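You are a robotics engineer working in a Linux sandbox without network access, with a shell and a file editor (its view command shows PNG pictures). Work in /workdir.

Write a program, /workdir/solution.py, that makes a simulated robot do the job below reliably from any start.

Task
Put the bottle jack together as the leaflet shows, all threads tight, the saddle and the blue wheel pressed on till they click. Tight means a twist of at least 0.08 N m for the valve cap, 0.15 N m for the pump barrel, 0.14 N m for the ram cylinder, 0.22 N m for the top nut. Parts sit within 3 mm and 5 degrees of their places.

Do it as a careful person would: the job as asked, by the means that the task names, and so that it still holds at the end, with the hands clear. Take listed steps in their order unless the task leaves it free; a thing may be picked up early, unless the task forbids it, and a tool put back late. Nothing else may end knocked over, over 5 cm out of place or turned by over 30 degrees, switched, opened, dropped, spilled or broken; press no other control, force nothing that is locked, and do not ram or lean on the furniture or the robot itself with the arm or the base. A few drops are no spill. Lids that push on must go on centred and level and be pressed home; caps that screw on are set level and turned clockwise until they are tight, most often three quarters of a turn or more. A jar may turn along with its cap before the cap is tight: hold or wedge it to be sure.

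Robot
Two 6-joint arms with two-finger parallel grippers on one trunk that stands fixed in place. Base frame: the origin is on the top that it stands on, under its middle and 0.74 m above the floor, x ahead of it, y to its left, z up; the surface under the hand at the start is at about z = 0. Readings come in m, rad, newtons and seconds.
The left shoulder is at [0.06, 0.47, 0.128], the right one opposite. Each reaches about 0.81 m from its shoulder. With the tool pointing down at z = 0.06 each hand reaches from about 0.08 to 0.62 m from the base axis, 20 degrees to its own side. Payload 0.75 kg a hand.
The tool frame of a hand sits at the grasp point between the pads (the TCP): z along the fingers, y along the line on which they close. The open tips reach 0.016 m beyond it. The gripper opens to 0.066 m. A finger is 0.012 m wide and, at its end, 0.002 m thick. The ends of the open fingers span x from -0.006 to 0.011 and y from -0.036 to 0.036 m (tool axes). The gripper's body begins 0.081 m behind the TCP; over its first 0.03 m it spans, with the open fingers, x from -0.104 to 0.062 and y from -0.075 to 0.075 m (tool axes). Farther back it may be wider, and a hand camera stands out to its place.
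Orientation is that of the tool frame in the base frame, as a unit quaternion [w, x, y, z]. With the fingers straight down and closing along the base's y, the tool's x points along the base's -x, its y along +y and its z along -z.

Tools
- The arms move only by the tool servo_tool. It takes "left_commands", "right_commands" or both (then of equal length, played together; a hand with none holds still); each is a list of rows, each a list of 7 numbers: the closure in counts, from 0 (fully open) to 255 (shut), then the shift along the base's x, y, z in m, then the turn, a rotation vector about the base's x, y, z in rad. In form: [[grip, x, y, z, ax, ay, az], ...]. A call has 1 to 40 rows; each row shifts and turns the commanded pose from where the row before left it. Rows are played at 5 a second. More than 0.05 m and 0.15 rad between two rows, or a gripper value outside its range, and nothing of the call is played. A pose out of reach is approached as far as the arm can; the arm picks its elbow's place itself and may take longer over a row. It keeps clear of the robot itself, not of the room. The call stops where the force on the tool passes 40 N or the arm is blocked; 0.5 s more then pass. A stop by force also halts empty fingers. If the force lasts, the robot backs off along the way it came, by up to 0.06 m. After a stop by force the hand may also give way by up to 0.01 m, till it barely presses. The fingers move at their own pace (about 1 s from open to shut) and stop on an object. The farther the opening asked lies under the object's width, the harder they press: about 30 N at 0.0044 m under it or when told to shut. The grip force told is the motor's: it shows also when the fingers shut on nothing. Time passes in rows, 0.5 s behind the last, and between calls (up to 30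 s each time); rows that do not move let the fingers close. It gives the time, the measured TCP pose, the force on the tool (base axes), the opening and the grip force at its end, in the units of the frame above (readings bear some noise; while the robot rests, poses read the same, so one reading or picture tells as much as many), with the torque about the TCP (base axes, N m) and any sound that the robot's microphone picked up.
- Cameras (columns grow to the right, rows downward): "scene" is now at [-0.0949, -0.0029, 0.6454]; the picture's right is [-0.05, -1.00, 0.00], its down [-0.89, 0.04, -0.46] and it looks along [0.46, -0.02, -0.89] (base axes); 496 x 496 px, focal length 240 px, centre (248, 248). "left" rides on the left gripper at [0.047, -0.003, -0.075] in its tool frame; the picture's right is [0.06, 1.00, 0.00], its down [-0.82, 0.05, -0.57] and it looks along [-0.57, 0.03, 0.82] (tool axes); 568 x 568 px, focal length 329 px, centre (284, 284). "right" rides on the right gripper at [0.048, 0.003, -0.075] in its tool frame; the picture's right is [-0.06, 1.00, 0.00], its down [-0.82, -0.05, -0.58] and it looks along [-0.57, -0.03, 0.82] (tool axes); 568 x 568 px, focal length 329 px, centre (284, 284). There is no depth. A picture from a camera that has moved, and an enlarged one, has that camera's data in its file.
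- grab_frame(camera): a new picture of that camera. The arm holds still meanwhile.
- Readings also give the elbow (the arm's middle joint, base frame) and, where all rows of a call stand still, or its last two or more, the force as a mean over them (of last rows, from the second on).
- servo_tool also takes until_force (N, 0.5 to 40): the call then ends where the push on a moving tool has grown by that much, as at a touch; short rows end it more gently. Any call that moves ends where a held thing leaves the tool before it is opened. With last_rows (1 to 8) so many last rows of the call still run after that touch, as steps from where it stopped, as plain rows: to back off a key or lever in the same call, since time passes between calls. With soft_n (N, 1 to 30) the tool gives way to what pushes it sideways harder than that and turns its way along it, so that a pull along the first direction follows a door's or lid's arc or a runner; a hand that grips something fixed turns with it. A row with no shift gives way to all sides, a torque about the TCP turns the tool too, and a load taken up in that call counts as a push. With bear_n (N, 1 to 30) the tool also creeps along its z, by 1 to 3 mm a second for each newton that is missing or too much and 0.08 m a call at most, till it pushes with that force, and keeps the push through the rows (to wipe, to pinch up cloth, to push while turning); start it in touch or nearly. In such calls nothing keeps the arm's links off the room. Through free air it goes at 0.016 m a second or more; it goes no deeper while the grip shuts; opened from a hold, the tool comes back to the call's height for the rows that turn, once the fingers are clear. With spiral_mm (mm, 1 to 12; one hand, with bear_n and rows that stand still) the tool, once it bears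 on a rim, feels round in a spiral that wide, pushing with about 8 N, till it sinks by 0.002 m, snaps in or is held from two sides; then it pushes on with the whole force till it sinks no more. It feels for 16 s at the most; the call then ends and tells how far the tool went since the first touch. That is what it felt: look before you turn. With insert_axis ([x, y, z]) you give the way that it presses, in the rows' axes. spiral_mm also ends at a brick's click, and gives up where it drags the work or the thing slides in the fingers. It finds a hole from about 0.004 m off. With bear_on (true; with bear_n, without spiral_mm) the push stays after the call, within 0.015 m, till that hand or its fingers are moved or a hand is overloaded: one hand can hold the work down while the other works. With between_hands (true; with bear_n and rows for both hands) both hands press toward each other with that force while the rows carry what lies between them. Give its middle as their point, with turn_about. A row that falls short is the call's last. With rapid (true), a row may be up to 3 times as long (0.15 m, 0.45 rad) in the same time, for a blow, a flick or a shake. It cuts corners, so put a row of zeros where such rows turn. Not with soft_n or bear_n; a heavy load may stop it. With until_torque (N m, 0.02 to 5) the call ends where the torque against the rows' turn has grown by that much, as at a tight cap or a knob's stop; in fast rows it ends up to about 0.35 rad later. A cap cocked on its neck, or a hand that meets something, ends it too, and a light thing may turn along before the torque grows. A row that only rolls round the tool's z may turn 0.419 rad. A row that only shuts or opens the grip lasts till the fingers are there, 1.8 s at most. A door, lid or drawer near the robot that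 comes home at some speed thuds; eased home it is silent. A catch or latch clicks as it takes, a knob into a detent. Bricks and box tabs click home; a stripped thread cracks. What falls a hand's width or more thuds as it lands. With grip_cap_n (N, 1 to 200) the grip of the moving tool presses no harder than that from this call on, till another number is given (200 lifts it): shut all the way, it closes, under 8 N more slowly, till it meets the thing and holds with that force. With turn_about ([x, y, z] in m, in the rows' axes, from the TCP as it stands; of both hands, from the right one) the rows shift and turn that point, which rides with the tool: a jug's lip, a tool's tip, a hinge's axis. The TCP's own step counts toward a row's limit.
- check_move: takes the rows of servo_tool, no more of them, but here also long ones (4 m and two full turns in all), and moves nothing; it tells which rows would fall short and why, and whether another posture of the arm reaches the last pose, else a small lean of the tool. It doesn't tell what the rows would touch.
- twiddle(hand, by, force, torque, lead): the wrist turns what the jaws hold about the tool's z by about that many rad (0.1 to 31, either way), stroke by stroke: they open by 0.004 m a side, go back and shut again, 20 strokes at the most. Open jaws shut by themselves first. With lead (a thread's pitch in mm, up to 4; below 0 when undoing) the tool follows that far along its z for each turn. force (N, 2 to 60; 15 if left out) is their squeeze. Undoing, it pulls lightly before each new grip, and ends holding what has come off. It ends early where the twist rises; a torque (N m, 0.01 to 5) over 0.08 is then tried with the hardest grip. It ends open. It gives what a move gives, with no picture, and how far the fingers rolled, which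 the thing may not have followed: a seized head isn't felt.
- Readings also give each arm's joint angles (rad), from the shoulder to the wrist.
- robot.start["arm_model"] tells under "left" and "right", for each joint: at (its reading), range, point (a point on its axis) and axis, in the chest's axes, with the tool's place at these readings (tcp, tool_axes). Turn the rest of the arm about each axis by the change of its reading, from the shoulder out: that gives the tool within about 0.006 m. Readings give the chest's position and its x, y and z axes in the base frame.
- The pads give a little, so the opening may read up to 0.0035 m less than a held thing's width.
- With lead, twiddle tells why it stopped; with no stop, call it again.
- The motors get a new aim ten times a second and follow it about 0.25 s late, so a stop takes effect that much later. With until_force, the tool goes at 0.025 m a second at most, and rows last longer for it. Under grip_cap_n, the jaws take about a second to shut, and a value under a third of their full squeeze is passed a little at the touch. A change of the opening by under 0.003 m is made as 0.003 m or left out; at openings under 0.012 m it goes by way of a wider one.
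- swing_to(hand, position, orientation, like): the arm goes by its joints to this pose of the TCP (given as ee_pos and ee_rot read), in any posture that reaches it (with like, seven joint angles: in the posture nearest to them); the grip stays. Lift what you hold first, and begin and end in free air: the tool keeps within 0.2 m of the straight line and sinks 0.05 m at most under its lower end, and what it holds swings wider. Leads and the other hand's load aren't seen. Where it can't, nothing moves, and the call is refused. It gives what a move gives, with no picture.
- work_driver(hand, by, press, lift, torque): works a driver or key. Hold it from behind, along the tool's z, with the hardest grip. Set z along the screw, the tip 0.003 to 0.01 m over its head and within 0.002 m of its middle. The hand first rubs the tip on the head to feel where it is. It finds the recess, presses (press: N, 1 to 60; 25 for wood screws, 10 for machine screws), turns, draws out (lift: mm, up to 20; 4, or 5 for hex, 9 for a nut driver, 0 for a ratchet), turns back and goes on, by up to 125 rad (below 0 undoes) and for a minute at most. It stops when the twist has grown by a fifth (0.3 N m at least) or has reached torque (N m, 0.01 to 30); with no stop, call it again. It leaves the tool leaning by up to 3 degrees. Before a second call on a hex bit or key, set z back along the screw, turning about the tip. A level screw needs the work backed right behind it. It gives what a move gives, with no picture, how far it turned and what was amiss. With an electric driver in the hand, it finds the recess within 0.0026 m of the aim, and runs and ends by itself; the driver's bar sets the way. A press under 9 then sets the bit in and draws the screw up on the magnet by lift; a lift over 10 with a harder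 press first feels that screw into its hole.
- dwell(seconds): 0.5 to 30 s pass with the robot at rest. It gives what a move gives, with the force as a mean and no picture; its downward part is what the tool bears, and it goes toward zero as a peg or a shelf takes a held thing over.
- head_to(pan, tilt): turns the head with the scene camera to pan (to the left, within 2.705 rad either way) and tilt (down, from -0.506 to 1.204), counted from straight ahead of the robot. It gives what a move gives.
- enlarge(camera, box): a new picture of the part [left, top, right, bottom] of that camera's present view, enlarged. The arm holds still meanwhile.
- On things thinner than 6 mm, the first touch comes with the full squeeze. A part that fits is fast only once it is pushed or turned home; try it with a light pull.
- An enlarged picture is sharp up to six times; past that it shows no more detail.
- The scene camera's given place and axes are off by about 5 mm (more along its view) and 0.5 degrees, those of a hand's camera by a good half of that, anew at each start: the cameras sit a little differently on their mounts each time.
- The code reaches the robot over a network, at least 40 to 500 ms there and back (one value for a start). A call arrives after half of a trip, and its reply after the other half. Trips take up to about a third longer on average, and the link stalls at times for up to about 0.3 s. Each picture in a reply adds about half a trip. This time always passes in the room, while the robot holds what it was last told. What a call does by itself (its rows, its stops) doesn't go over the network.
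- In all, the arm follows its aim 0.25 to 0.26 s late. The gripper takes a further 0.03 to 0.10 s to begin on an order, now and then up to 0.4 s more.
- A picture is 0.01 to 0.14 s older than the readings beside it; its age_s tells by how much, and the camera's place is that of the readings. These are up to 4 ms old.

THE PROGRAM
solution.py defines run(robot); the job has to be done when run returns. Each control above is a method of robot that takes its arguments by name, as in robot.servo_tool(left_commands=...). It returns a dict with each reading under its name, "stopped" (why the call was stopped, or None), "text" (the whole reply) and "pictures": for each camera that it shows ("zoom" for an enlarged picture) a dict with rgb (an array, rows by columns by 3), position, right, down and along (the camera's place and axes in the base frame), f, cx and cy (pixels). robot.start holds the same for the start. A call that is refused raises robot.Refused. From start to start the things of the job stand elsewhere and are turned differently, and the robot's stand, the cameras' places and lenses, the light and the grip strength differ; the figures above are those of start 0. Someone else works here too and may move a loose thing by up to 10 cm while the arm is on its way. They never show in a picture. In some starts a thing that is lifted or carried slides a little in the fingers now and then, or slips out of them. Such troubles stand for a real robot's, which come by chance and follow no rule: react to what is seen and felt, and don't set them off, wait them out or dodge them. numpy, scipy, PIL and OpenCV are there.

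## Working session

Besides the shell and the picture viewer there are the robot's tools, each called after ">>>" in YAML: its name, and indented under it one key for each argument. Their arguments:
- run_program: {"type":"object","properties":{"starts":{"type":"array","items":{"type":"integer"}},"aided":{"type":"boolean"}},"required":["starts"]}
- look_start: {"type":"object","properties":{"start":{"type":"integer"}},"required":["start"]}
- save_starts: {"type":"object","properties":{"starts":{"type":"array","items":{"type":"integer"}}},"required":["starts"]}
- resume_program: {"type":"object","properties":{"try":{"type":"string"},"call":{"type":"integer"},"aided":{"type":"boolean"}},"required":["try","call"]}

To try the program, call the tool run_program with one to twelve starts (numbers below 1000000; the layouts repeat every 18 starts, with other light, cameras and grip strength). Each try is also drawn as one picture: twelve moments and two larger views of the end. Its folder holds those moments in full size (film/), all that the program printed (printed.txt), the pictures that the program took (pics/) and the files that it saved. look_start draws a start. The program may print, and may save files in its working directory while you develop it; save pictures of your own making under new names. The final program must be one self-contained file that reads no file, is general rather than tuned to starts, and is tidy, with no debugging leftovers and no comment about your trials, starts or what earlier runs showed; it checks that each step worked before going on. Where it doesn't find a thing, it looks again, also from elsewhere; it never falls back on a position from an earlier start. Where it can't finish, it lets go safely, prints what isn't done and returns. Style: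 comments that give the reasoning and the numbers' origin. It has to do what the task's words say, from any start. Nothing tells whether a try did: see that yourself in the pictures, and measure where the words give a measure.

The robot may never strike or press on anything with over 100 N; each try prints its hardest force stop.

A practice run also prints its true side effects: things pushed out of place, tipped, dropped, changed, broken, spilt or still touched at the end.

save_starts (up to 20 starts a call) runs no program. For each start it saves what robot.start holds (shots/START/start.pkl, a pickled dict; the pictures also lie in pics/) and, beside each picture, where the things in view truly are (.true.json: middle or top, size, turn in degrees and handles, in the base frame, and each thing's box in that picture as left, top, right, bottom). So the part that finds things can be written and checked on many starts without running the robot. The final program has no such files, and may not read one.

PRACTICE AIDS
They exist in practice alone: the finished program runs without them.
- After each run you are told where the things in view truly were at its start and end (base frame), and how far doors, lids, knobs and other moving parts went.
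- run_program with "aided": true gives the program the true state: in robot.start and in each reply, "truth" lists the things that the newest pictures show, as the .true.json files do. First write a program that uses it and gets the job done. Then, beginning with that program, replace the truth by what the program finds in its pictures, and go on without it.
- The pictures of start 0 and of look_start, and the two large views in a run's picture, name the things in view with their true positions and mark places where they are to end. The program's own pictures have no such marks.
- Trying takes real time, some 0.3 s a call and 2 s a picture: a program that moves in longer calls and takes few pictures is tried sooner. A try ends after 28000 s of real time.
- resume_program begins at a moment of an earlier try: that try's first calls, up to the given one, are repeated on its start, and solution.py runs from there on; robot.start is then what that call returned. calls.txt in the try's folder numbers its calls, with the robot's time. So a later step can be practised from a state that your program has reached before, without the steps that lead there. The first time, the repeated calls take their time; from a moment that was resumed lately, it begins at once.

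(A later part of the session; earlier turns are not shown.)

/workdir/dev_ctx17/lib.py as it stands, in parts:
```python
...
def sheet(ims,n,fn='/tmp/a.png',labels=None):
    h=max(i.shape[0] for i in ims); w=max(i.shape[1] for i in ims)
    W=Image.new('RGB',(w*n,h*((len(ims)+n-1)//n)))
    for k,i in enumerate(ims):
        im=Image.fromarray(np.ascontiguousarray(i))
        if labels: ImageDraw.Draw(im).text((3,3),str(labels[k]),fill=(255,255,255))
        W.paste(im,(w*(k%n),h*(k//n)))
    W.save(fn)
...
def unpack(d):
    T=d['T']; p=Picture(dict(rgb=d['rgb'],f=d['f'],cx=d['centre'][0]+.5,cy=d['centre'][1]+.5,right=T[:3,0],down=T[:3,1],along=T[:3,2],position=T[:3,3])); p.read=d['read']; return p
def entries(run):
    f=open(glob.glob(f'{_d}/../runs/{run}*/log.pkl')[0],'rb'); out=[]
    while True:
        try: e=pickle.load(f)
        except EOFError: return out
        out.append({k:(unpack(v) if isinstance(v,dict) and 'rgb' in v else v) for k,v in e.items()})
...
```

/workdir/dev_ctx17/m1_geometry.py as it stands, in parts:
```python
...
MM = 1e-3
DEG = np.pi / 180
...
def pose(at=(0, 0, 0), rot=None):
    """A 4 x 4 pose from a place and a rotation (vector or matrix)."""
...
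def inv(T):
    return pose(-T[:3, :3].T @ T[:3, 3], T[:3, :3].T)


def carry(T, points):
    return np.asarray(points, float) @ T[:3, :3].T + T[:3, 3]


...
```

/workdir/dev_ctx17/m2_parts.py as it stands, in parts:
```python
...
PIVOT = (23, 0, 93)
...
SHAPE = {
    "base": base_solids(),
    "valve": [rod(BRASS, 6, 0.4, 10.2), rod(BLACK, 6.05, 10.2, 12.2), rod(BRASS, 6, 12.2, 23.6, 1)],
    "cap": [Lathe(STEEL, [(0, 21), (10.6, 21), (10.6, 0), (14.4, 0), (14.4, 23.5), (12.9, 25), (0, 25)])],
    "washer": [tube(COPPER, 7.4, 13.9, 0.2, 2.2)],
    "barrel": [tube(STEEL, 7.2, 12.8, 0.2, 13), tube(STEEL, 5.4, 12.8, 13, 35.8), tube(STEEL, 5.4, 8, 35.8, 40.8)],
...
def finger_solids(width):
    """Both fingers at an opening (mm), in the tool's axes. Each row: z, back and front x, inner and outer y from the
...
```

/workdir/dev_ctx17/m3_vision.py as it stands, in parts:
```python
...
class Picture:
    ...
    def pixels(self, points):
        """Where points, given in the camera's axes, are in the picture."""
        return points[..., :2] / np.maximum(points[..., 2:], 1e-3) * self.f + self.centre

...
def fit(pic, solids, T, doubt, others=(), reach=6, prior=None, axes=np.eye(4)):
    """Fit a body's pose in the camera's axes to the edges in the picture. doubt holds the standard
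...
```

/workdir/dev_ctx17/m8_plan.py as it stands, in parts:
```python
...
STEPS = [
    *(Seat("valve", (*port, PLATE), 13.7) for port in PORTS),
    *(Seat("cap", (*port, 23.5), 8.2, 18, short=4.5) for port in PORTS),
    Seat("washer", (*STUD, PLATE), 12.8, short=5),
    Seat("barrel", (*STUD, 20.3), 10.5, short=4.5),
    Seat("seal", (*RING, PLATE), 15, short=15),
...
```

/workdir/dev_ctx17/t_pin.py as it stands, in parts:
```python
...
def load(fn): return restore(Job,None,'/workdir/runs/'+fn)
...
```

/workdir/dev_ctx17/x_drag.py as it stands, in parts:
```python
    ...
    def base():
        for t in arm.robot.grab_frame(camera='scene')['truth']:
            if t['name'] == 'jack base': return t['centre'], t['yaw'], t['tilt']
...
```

```bash
cd /workdir/dev; for d in ../runs/056_*; do echo -n "${d: -3}: "; grep -a "load lever" $d/log.txt | awk '{printf "%s ", $6}'; echo; done; grep -a "load lever" ../runs/056_start168/log.txt | head -2 | cut -c1-200; cat x_cant.py; cat build.sh mk.sh; grep -n "\.hold\b\|Hold(" m*.py | cut -c1-140
```

```text
163: (np.float64(0.5), (np.float64(0.57), (np.float64(0.56), 
164: (np.float64(0.53), (np.float64(0.54), (np.float64(0.51), 
165: (np.float64(0.49), (np.float64(0.52), (np.float64(0.5), 
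166: (np.float64(0.27), (np.float64(0.41), (np.float64(0.45), (np.float64(0.48), (np.float64(0.41), (np.float64(0.35), (np.float64(0.4), 
168: (np.float64(0.47), (np.float64(-0.06), (np.float64(0.41), (np.float64(0.43), (np.float64(-0.04), (np.float64(0.0), (np.float64(0.29), (np.float64(0.41), (np.float64(0.06), (np.float64(0.4), (np.float64(-0.02), (np.float64(0.29), (np.float64(0.43), (np.float64(-0.02), (np.float64(0.01), (np.float64(0.31), (np.float64(0.33), (np.float64(0.07), (np.float64(0.37), (np.float64(0.47), (np.float64(0.4), (np.float64(0.01), (np.float64(0.33), (np.float64(0.44), (np.float64(0.37), (np.float64(-0.01), 
170: (np.float64(0.39), (np.float64(0.42), (np.float64(0.41), 
171: (np.float64(0.53), (np.float64(0.46), (np.float64(0.5), 
173: (np.float64(0.55), (np.float64(0.55), (np.float64(0.55), 
174: (np.float64(0.5), (np.float64(0.5), (np.float64(0.52), 
176: 
177: (np.float64(0.45), (np.float64(0.46), (np.float64(0.45), (np.float64(0.44), 
179: (np.float64(0.32), (np.float64(0.32), (np.float64(0.43), 
[1789] load lever False 15.400 (np.float64(0.47), array([ 0.46, -0.02,  0.79,  0.01,  0.27,  0.08])) (np.float64(0.51), array([-0.75,  0.07,  0.54, -0.14,  1.91,  0.27]))
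[1852] load lever False 17.400 (np.float64(-0.06), array([-0.09, -0.03, -0.01, -0.01,  0.01,  0.03])) (np.float64(0.44), array([ 1.49, -1.28, -2.58, -0.28, -0.43, -0.26]))


def begin(job):
    import types
    job.survey()
    arm = job.arms["left"]
    log("RESULT stock", job.missing(), job.fixtures[0].T[:2, 3], len(job.fixtures))
    for k in range(9):
        BIAS[:] = [(0.8, 1.0), (1.6, 1.0), (0, 0)][k % 3]
        seals = sorted((t for t in job.loose if t.kind == "seal" and t.T[2, 3] > 0.01), key=lambda t: -t.T[1, 3])
        if not seals:
            break
        thing = seals[(k // 3) % len(seals)]
        site = Site(rooms_of(job, job.bodies(without=[thing])), "seal", thing.T)
        hold = ways_to_hold("seal", thing.T)[-2][0]
        cost, tool = site.best(arm, hold)
        if cost == np.inf:
            log("RESULT unreachable"); continue
        try:
            ok = job.pick(thing, types.SimpleNamespace(arm=arm, start=site, hold=hold, take=tool))
            log("RESULT", BIAS, ok)
            if arm.load:
                job.set_down(arm)
        except Trouble as t:
            log("RESULT trouble", t)
            job.recover(STEPS[0], 1)
    job.to_fit = []
    return job
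#!/bin/bash
# usage: build.sh exp.py  -> dev solution with logging
cd /workdir/dev; cat m[0-9]*.py devhead.py x_common.py $1 > ../solution.py; python3 -m py_compile ../solution.py && rm -rf ../__pycache__ && echo built
#!/bin/bash
# usage: mk.sh fresh|statefile [python run on job before work]  -> dev solution
cd /workdir/dev
if [ "$1" = fresh ]; then init="pass"; else init="job = restore(Job, job.robot, '/workdir/runs/$1')"; fi
cat > x_steps.py <<F


def begin(job):
    $init
    ${2:-pass}
    return job
F
./build.sh x_steps.py
m5_arm.py:73:        self.hold = None          # how it was taken
m8_plan.py:103:    holds = [(Hold(station, lean * DEG, aside, rise=rise), 0.2 * rank) for lean in sorted([*range(-165, 181, 15), *between_st
m8_plan.py:106:    return holds + [(Hold(2.5 + 1.3 * np.cos(CANT), 0, side * (WALL + 1.3 * np.sin(CANT)), side * CANT), 0)
m8_plan.py:220:                    self.cost, self.arm, self.hold, self.take, self.leave = cost, arm, hold, take, leave
m8_plan.py:360:            hold = pose(X * 22 * MM) @ hold_on(Hold(HOLDS["base"][1][0], lean * DEG), roll * DEG)
m8_plan.py:368:                    self.cost, self.arm, self.hold, self.ways = cost, arm, hold, ways
m9_job.py:81:        return share < 0.55 or seen[:3, 2] @ inv(hold_on(arm.hold))[:3, 2] < np.cos(12 * DEG)
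m9_job.py:111:        swivel = wrap(np.arctan2(seen[0, 2], -seen[2, 2]) - arm.hold.lean)
m9_job.py:113:            arm.hold = arm.hold._replace(lean=arm.hold.lean + swivel)
m9_job.py:140:        T = prior = inv(pic.T) @ tool @ inv(hold_on(arm.hold))
m9_job.py:146:        return nudged(tool, [0, -1.8 * MM * np.sign(arm.hold.cant), MM, 0, 0, 0]) if arm.hold.cant else tool
m9_job.py:163:        if kind in RINGS and arm.hold.station == FLUSH:   # a millimetre over the table, the tips would slip off it
m9_job.py:166:        arm.grip(0 if kind != "seal" else 0.004 if arm.hold.cant else 0.0025)
m9_job.py:173:        thing.T, arm.hold, arm.jolted = move.start.T, move.hold, False
m9_job.py:299:            arm.hold, arm.jolted = arm.hold._replace(lean=0), False
m9_job.py:300:            arm.load = thing, inv(hold_on(arm.hold))
m9_job.py:302:        station, lean, _, cant, _ = arm.hold
m9_job.py:305:            cost, tool, site = min(((*site.best(arm, arm.hold), site) for site in sites),
m9_job.py:361:        self.travel(arm, arm.joints(drawn_back(self.base.T @ slide.hold, 0.07)))
m9_job.py:363:        self.close_on(arm, start @ slide.hold, "base")
m9_job.py:429:                cost, tool = site.best(arm, arm.hold) if arm.load[0].kind == seat.kind else (np.inf, None)
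m9_job.py:450:            log("plan", seat.kind, move.cost, move.arm.side, "tilts", [round(np.arccos(np.clip(-T[2, 2], -1, 1)) / DEG) for T 
m9_job.py:597:        load, hold, arm.jolted = arm.load, arm.hold, True
m9_job.py:601:        arm.load, arm.hold = load, hold
m9_job.py:646:        square = self.base.T @ seat.T @ hold_on(Hold(station))
m9_job.py:699:        cost, tool, arm = min(((*site.best(arm, Hold(station, lean * DEG)), arm) for arm in self.arms.values() for lean in lea
```

```bash
cd /workdir/dev; for d in ../runs/056_*; do echo -n "${d: -3}: "; grep -a "seated handle" $d/log.txt | awk '{printf "%s ", $6}'; echo -n " | lever "; grep -a "seated lever" $d/log.txt | awk '{printf "%s ", $6}'; echo -n " | pin "; grep -a "seated pin" $d/log.txt | awk '{printf "%s ", $6}'; echo; done | cut -c1-200; sed -n '/^def fit/,/^def mosaic/p' m3*.py; grep -a -n "handle\|TROUBLE" ../runs/056_start164/log.txt | tail -60 | head -30 | cut -c1-150
```

```text
163: [-0.  | lever [  | pin [-0.07 
164: [-0.02 [0. [  | lever [  | pin [-0. 
165: [0.34  | lever [  | pin [ 
166: [  | lever [-0.13  | pin [-0.07 
168:  | lever  | pin 
170: [-0.05 [-0.21  | lever [  | pin [-0.04 
171: [-0. [ [0.07  | lever [  | pin [-0.22 
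173: [  | lever [  | pin [-0.22 
174: [-0.01 [-0.22  | lever [  | pin [-0.08 
176:  | lever [-24.09 [-24.8 [-23.53 [ [-24.01 [ [-0.93 [0.44 [-0.74 [-24.34 [-24.59 [-24.2 [-24.17 [ [-1.16 [-24.29  | pin 
177: [0. [-0.05 [-0.39 [-0.09 [-0.19 [-0.03 [-0.17  | lever [  | pin [-0.03 
179: [0.  | lever [-0.05  | pin [ 
def fit(pic, solids, T, doubt, others=(), reach=6, prior=None, axes=np.eye(4)):
    """Fit a body's pose in the camera's axes to the edges in the picture. doubt holds the standard
    deviations of its prior pose along and about axes, a frame given in its own. Gives the pose, the
    share of the outline that lies on edges, and the 6 x 6 information that the picture gave."""
    prior = T if prior is None else prior
    change = step_map(axes)
    stiff = change.T @ np.diag(1 / np.square(doubt)) @ change
    info, share = np.zeros((6, 6)), 0.0
    for n, spread in enumerate(np.geomspace(max(reach / 2, 1.5), 1.5, 6)):
        if n % 3 == 0:
            outline = Outline(pic, solids, T, others)
            if len(outline.points) < 12:
                return T, 0.0, info
        at = pic.pixels(carry(T, outline.points))
        offset, sure = nearest_edges(contrast(pic, outline, at, int(2 * spread) + 2), spread)
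        goal = np.sum(at * outline.normal, axis=1) + offset
        for _ in range(3):
            seen = carry(T, outline.points)
            miss = goal - np.sum(pic.pixels(seen) * outline.normal, axis=1)
            lever = np.c_[outline.normal, -np.sum(outline.normal * seen[:, :2], axis=1) / seen[:, 2]]
            lever = (lever * pic.f / seen[:, 2:]) @ T[:3, :3]
            J = np.c_[lever, np.cross(outline.points, lever)]
            # Neighbouring points err alike, so each counts as if it were unsure by 1.3 pixels and 0.3 mm.
            unsure = 1.3 ** 2 + (0.3 * MM * pic.f / seen[:, 2]) ** 2
            w = outline.weight * sure / (1 + (miss / (0.55 * spread)) ** 2) ** 2 / unsure
            info = (J.T * w) @ J
            T = nudged(T, np.linalg.solve(info + stiff, (J.T * w) @ miss + stiff @ step_between(T, prior)))
        share = np.sum(outline.weight * np.sqrt(sure) * (np.abs(miss) < 1.3)) / np.sum(outline.weight)
    return T, share, info


def mosaic(shots):
36:[66] TROUBLE the fingers did not close on the cap
574:[1311] TROUBLE the nut slipped out of the fingers
812:[1753] plan handle 1.707 right tilts [30, 30] to [319.46   1.53  93.  ] cam [-0.87 -0.  ] hold Hold(station=95, lean=-2.0943951023931953, aside=0,
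813:[1756] refind handle 0.869 [1.59 2.9  0.  ] 1.018
817:[1771] TROUBLE the handle slipped out of the fingers
825:[1791] plan handle 1.794 right tilts [30, 30] to [319.88   1.2   93.  ] cam [0.87 0.  ] hold Hold(station=95, lean=2.0943951023931953, aside=0, ca
826:[1794] refind handle 0.870 [0.69 0.98 0.  ] 0.174
830:[1809] load handle False 20.400 (np.float64(0.49), array([-0.46, -0.27,  0.97, -0.03,  0.21,  0.05])) (np.float64(0.51), array([-1.06, -0.3 ,  1.6
835:[1814] load handle False 20.400 (np.float64(0.51), array([-0.3 , -0.01,  0.27,  0.01, -0.11, -0.01])) (np.float64(0.51), array([-0.5 , -0.02,  0.5
849:[1830] seated handle 0.098 0.098 [-0.02 -0.02  1.01] 0.319
851:[1833] seated handle 0.172 0.172 [0.   0.07 0.42] 0.596
853:[1836] seated handle 0.125 0.125 [ 0.03  0.14 -0.3 ] 0.783
854:[1836] TROUBLE the handle is not on its seat
860:[1852] stock ['handle']
861:[1852] rake handle right [-0.71 -0.71  0.  ] 0.550 25 -30 0 -18.960
862:[1869] TROUBLE the handle had to be pushed out of its corner
869:[1888] stock ['handle']
870:[1888] TROUBLE no hand can get at the handle
877:[1903] TROUBLE no hand can get at the handle
883:[1915] TROUBLE no hand can get at the handle
889:[1927] TROUBLE no hand can get at the handle
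895:[1939] TROUBLE no hand can get at the handle
901:[1951] TROUBLE no hand can get at the handle
```

```bash
cd /workdir/dev; export OMP_NUM_THREADS=1; for d in ../runs/056_*; do echo -n "${d: -3}: "; grep -a "load lever" $d/log.txt | awk '{printf "%.1f ", $5}' | cut -c1-30 | tr '\n' ' ' ; for k in handle lever pin plunger spring saddle wheel; do echo -n "| $k "; grep -a "seated $k" $d/log.txt | head -4| awk '{printf "%.2f ", $5}'; done; echo; done; grep -a "seated lever" ../runs/056_start176/log.txt | cut -c1-80 | head; cat > /tmp/t.py <<'E'
from lib import *
for d in sorted(glob.glob('../runs/056_*')):
    run=os.path.basename(d)
    E=[e for e in entries(run) if e['text'].startswith('seated handle')]
    pickle.dump([{k:(v if k!='pic' else dict(rgb=v.rgb,f=v.f,centre=v.centre,T=v.T,read=v.read)) for k,v in e.items()} for e in E],open('/tmp/h_%s.pkl'%run[-3:],'wb'))
E
python3 - < /tmp/t.py
```

```text
163: 15.4 15.4 15.4  | handle 0.69 | lever 0.82 | pin 0.71 | plunger 0.79 | spring 0.62 | saddle 0.69 | wheel 0.71 0.79 0.75 
164: 15.3 15.3 15.3  | handle 0.10 0.17 0.12 | lever 0.74 | pin 0.77 | plunger 0.78 | spring 0.75 | saddle 0.75 | wheel 0.84 
165: 15.4 15.4 15.4  | handle 0.76 | lever 0.82 | pin 0.81 | plunger 0.66 | spring 0.67 | saddle 0.62 | wheel 0.79 
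166: 15.3 15.3 15.3 15.3 15.3 15.3  | handle 0.74 | lever 0.80 | pin 0.60 | plunger 0.63 | spring 0.61 | saddle 0.73 | wheel 0.81 
168: 15.4 17.4 17.4 17.4 17.4 17.4  | handle | lever | pin | plunger 0.75 | spring 0.56 | saddle 0.59 | wheel 0.71 
170: 15.6 15.6 15.6  | handle 0.23 0.62 | lever 0.71 | pin 0.77 | plunger 0.64 | spring 0.65 | saddle 0.64 | wheel 0.19 0.83 
171: 15.5 15.5 15.5  | handle 0.47 0.21 0.65 | lever 0.73 | pin 0.78 | plunger 0.75 | spring 0.70 | saddle 0.74 | wheel 0.77 
173: 15.5 15.5 15.5  | handle 0.76 | lever 0.80 | pin 0.62 | plunger 0.79 | spring 0.69 | saddle 0.60 | wheel 0.79 
174: 15.4 15.4 15.4  | handle 0.46 0.62 | lever 0.73 | pin 0.51 | plunger 0.74 | spring 0.70 | saddle 0.73 | wheel 0.74 
176: | handle | lever 0.28 0.21 0.29 0.20 | pin | plunger 0.79 | spring 0.74 | saddle 0.76 | wheel 0.87 
177: 15.5 15.5 15.5 15.5  | handle 0.11 0.23 0.46 0.20 | lever 0.78 | pin 0.54 | plunger 0.77 | spring 0.68 | saddle 0.60 | wheel 0.71 
179: 15.5 15.5 15.5  | handle 0.59 | lever 0.67 | pin 0.77 | plunger 0.68 | spring 0.69 | saddle 0.61 | wheel 0.81 
[1836] seated lever 0.199 0.278 [-24.09   0.24   7.46] 24.086
[1839] seated lever 0.168 0.211 [-24.8   -0.79   5.98] 24.576
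[1894] seated lever 0.206 0.286 [-23.53   0.09   8.02] 24.188
[1897] seated lever 0.152 0.195 [ 0.17  0.39 12.46] 0.295
[1949] seated lever 0.207 0.270 [-24.01   0.23   7.71] 23.656
[1952] seated lever 0.145 0.183 [ 0.37  0.59 12.5 ] 0.285
[2005] seated lever 0.204 0.276 [-0.93  1.22  4.2 ] 1.955
[2008] seated lever 0.162 0.199 [0.44 0.5  8.93] 0.664
[2060] seated lever 0.230 0.285 [-0.74  0.76  8.88] 0.411
[2063] seated lever 0.151 0.195 [-24.34  -0.57   6.49] 24.516
```

```bash
cd /workdir/dev; export OMP_NUM_THREADS=1; cat > /tmp/t.py <<'E'
from lib import *
seat=STEPS[-1]
P=pose(np.array(PIVOT)*MM)
for fn in sorted(glob.glob('/tmp/h_*.pkl')):
  for e in pickle.load(open(fn,'rb'))[:4]:
    pic=unpack(e['pic']); base=e['base']
    solids=SHAPE['base']+[s for st in STEPS[:-1] for s in st.solids]
    others=[(solids,base),(finger_solids(round(e['width']/MM)),inv(e['mount']))]
    out=[]
    for droop,yaw in [(3,y) for y in (-4,-2,0,2,4)]:
        T=prior=base@P@pose(rot=np.array([0,droop,yaw])*DEG)@inv(P)@seat.T
        play=1.5
        for reach in (8,4):
            T,share,_=fit(pic,SHAPE['handle'],T,[play*MM,play*MM,2.5*MM,2*play*DEG,2*play*DEG,20*DEG],others,reach,prior)
        ax=(inv(base)@T)[:3,2]
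        out.append((round(share,2),round(-ax[2]/DEG,1),round(ax[1]/DEG,1),carry(inv(base)@T,Z*.0825)*1e3))
    print(fn[-7:-4],e['text'].split()[3],[float(o[0]) for o in out],*max(out,key=lambda o:o[0])[1:])
E
python3 - < /tmp/t.py
```

```text
163 0.688 [0.12, 0.06, 0.84, 0.15, 0.13] 3.8 -0.2 [166.26  -0.15  84.29]
164 0.098 [0.16, 0.73, 0.68, 0.11, 0.11] 4.3 -1.7 [165.39  -4.58  83.63]
164 0.172 [0.76, 0.78, 0.78, 0.18, 0.11] 4.0 -2.3 [165.62  -4.83  84.13]
164 0.125 [0.75, 0.75, 0.12, 0.07, 0.08] 3.6 -1.6 [165.63  -5.73  84.6 ]
165 0.756 [0.1, 0.15, 0.77, 0.1, 0.12] 3.9 -0.2 [166.47   0.02  84.24]
166 0.742 [0.12, 0.17, 0.75, 0.13, 0.12] 4.0 0.1 [166.14   0.11  84.06]
170 0.227 [0.14, 0.16, 0.61, 0.13, 0.11] 4.0 1.0 [166.73   1.97  84.25]
170 0.620 [0.24, 0.26, 0.69, 0.68, 0.2] 2.2 -0.7 [165.97   1.01  87.68]
171 0.465 [0.11, 0.12, 0.7, 0.08, 0.1] 3.8 -0.4 [166.04   0.16  84.42]
171 0.206 [0.17, 0.22, 0.77, 0.78, 0.14] 3.9 -0.5 [165.03   1.23  84.09]
171 0.654 [0.22, 0.21, 0.76, 0.28, 0.28] 3.5 -0.1 [165.03  -0.14  84.92]
173 0.763 [0.12, 0.15, 0.79, 0.78, 0.09] 3.8 0.3 [166.05   0.34  84.27]
174 0.457 [0.08, 0.11, 0.76, 0.79, 0.07] 3.7 0.5 [165.49   2.47  84.42]
174 0.625 [0.14, 0.41, 0.76, 0.77, 0.1] 3.9 0.3 [164.94   2.82  84.42]
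177 0.114 [0.23, 0.82, 0.1, 0.11, 0.13] 3.4 -1.2 [167.28  -3.56  84.47]
177 0.232 [0.39, 0.78, 0.78, 0.2, 0.16] 3.6 -1.6 [166.38  -3.33  84.78]
177 0.464 [0.19, 0.78, 0.27, 0.23, 0.15] 3.8 -1.1 [166.28  -4.66  84.58]
177 0.205 [0.36, 0.7, 0.7, 0.14, 0.18] 3.9 -1.6 [166.5   -3.41  84.5 ]
179 0.593 [0.09, 0.13, 0.77, 0.81, 0.25] 3.8 0.5 [166.39   1.27  84.13]
```

```bash
cd /workdir/dev; for r in 164 177 174; do n=$(grep -a -n "seated handle" ../runs/056_start$r/log.txt | head -1 | cut -d: -f1); sed -n "$((n-9)),$((n))p" ../runs/056_start$r/log.txt | cut -c1-170; echo; done; grep -n "def state" -A8 devhead.py x_common.py | cut -c1-200; sed -n '/def step_to/,/def follow/p' m5*.py; sed -n '/def settle_at/,/^    def [a-z_]*(/p' m5*.py
```

```text
[1818] trim left 37.7 side [ 0.07  0.22 -0.7 ] tilt [ 0.11  0.01 -0.09] F [ 4.5  6.1 -0.9] w 20.4 
[1819] trim left 37.5 side [-0.05 -0.16 -1.53] tilt [-0.03  0.02 -0.01] F [ 2.2  2.9 -1.1] w 20.4 
[1820] trim left 37.6 side [-0.13 -0.4  -0.43] tilt [-0.03  0.02 -0.01] F [-1.1 -2.8 -2.9] w 20.4 
[1821] advance left 33.1 side [-0.25 -0.75 -2.33] tilt [-0.13 -0.06 -0.64] F [ 7.3 11.4 -0.3] w 20.4 
[1822] bear left 2.5 side [ 0.14  0.43 -1.57] tilt [ 0.13 -0.15 -0.45] F [ 6.01 10.21 -1.86] w 20.4 
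[1823] bear left -1.2 side [-0.33 -1.01 -1.34] tilt [-0.47  0.37  0.73] F [ 7.13  9.67 -2.26] w 20.4 
[1824] bear left -1.1 side [-0.58 -1.77 -1.26] tilt [-0.68  0.5   1.16] F [ 8.43  9.01 -2.29] w 20.4 
[1825] let go [386.5  -21.35 101.91] [ 5.06  6.38 -2.25]
[1830] base 0.552 [ 0.94  0.1   1.15  0.1  -0.11  0.1 ]
[1830] seated handle 0.098 0.098 [-0.02 -0.02  1.01] 0.319

[2222] trim left 38.6 side [-1.1  -0.04  0.67] tilt [-0.05 -0.01  0.05] F [-1.4  1.9 -0.3] w 20.4 
[2223] trim left 38.0 side [-1.47 -0.06  0.04] tilt [ 0.11 -0.01  0.05] F [-2.3  0.5 -1.3] w 20.4 
[2224] trim left 38.2 side [-1.48 -0.06 -0.  ] tilt [ 0.27 -0.    0.05] F [-2.8  1.6 -2.1] w 20.4 
[2225] advance left 34.9 side [-1.16 -0.03 -0.52] tilt [0.17 0.2  0.06] F [-4.2  2.5 -1.8] w 20.4 
[2226] bear left 4.9 side [-1.05 -0.03 -0.35] tilt [-0.14  0.06  0.21] F [-3.34  1.92 -1.28] w 20.4 
[2227] bear left 2.5 side [ 0.71  0.02 -1.68] tilt [0.02 0.37 0.22] F [-4.27  5.93 -0.53] w 20.4 
[2228] bear left 2.5 side [ 0.9   0.03 -1.69] tilt [0.02 0.37 0.22] F [-3.56  6.3  -0.91] w 20.4 
[2229] let go [322.75 317.61 101.9 ] [-2.65  2.72 -0.46]
[2234] base 0.591 [ 0.6  -0.3  -0.36  0.34 -0.03  0.07]
[2234] seated handle 0.114 0.114 [0.   0.01 0.04] 0.047

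[1723] advance left 40.1 side [-0.21 -0.2  -0.21] tilt [-0.1  -0.05  0.  ] F [ 0.5 -0.4 -0.4] w 20.4 
[1724] advance left 37.7 side [-0.11 -0.11  0.64] tilt [-0.07  0.04 -0.14] F [-3.5 -5.3 -2. ] w 20.4 
[1725] advance left 36.9 side [0.2  0.19 0.66] tilt [ 0.02 -0.01  0.37] F [-3.9 -4.2 -1.5] w 20.4 
[1726] advance left 35.1 side [1.04 1.   0.55] tilt [-0.13 -0.08  0.22] F [ 0.5 -0.8  0.4] w 20.4 
[1727] bear left 3.8 side [-1.08 -1.04 -0.66] tilt [-0.21 -0.21  0.01] F [-1.43 -2.93 -1.28] w 20.4 
[1728] bear left 0.1 side [ 1.24  1.2  -1.07] tilt [-0.44 -0.65  0.39] F [-2.13 -5.95 -1.41] w 20.4 
[1729] bear left 0.1 side [ 1.67  1.61 -1.2 ] tilt [-0.38 -0.81  0.4 ] F [-0.63 -7.94 -1.21] w 20.4 
[1730] let go [ 303.16 -115.67  103.61] [-2.7  -5.4  -0.88]
[1735] base out of view
[1735] seated handle 0.457 0.457 [-0.01  0.86  0.9 ] 0.884

devhead.py:65:def state(arm, tool, out, r=None):
devhead.py-66-    tip = arm.load[1][:3, 3]; d = carry(arm.T, tip) - carry(tool, tip)
devhead.py-67-    return 'left %.1f side %s tilt %s F %s w %.1f %s' % (d @ out * 1e3, (d - out * (d @ out)) * 1e3, turn_of(inv(tool) @ arm.T) / DEG, arm.force, arm.width * 1e3,
devhead.py-68-        '' if r is None else ' | '.join(l for l in r['text'].split('\n') if not l.startswith(('chest', 'head', 'left', 'right', 'clock'))))
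devhead.py:69:def state2(arm, tool, out, r):
devhead.py-70-    d = arm.T[:3, 3] - tool[:3, 3]
devhead.py-71-    return 'left %.1f side %s rot %.0f F %s w %.1f %s' % (d @ out * 1e3, (d - out * (d @ out))[:2] * 1e3, turn_of(inv(tool) @ arm.T)[2] / DEG, arm.force, arm.width * 1e3,
devhead.py-72-        ' | '.join(l for l in r['text'].split('\n') if not l.startswith(('chest', 'head', 'left', 'right', 'clock'))))
    def step_to(self, T, **options):
        """One short step to a pose, aiming each joint that is to move ahead by its stiction.
        Gives by how much the joints fell short, beyond that."""
        change, before = self.joints(T) - self.q, self.read
        lead = 0.8 * STICTION * np.clip(change / 0.004, -1, 1)
        self.shift_aim(change + lead - self.lead, **options)
        lead += change - (self.read - before)
        self.lead = np.clip(lead, -STICTION, STICTION)
        return lead - self.lead

    def settle_at(self, T, within=1.0 * MM, point=(0, 0, 0.015), tries=6):
        """Step toward a pose until a point that rides with the tool is where it should be. A force
        beyond what friction shows means that the hand has come down on something; it then eases off."""
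        wound, force = np.zeros(6), max(6, self.force[2])
        for _ in range(tries):
            if self.off(T, point) < within:
                break
            wound += self.step_to(T)
            if self.force[2] > force + 12:
                log("landed", self.force, (self.T - T)[:3, 3] * 1e3)
                self.shift_aim(-wound)
                break
        return self.off(T, point) < within

    def off(self, T, point):
        """How far the tool is from a pose; a degree counts like a millimetre."""
        return max(np.linalg.norm(carry(self.T, point) - carry(T, point)),
                   np.linalg.norm(turn_of(inv(T) @ self.T)) * MM / DEG)

    def mishaps_at(self, tool, within):
        """How often the present step has gone wrong near that pose of the tool."""
        return sum(np.linalg.norm(row_between(T, tool) * [1, 1, 1, 0.12, 0.12, 0.12]) < within for T in self.mishaps)

    def open_to(self, width):
        """Set the opening for the rows to come."""
        self.closure = round(255 * np.clip(1 - width / OPEN, 0, 1))

    def grip(self, width, **options):
        self.open_to(width)
        return self.play([STILL], **options)
    def settle_at(self, T, within=1.0 * MM, point=(0, 0, 0.015), tries=6):
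        """Step toward a pose until a point that rides with the tool is where it should be. A force
        beyond what friction shows means that the hand has come down on something; it then eases off."""
        wound, force = np.zeros(6), max(6, self.force[2])
        for _ in range(tries):
            if self.off(T, point) < within:
                break
            wound += self.step_to(T)
            if self.force[2] > force + 12:
                log("landed", self.force, (self.T - T)[:3, 3] * 1e3)
                self.shift_aim(-wound)
                break
        return self.off(T, point) < within

    def off(self, T, point):
```

```bash
cd /workdir/dev; export OMP_NUM_THREADS=1; grep -a "refind lever" ../runs/056_start168/log.txt | cut -c1-60; cat > /tmp/t.py <<'E'
from lib import *
E=[e for e in entries('056_start168') if e['text'].startswith('refind lever')]
ims=[]
for e in E[:4]:
    pic=e['pic']; c=pic.pixels(carry(inv(pic.T)@e['T'],Z*.05)).astype(int)
    im=np.clip((pic.rgb/255)**.5*300,0,255).astype(np.uint8)
    im=np.pad(im,((200,200),(200,200),(0,0)))[c[1]+40:c[1]+360,c[0]+40:c[0]+360]
    ims.append(im)
sheet(ims,4)
E
python3 - < /tmp/t.py
```

```text
[1777] refind lever 0.964 [0.21 1.68 0.  ] 0.478
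[1801] refind lever 0.874 [ 0.4  -0.07  0.  ] -0.237
[1837] refind lever 0.726 [-0.08 -1.54  0.  ] -0.982
[1916] refind lever 0.806 [-0.78 -0.51  0.  ] -0.320
[2006] refind lever 0.772 [ 5.22 -5.91  0.  ] 0.030
[2080] refind lever 0.821 [ 4.66 -5.86  0.  ] -0.489
[2151] refind lever 0.800 [ 0.87 -1.46  0.  ] 0.011
[2182] refind lever 0.816 [  23.12 -104.73    0.  ] 178.273
[2185] refind lever 0.726 [-0.09  0.42  0.  ] 0.019
[2258] refind lever 0.741 [ 0.55 -1.69  0.  ] 0.945
[2261] refind lever 0.857 [1.32 1.67 0.  ] -1.134
```

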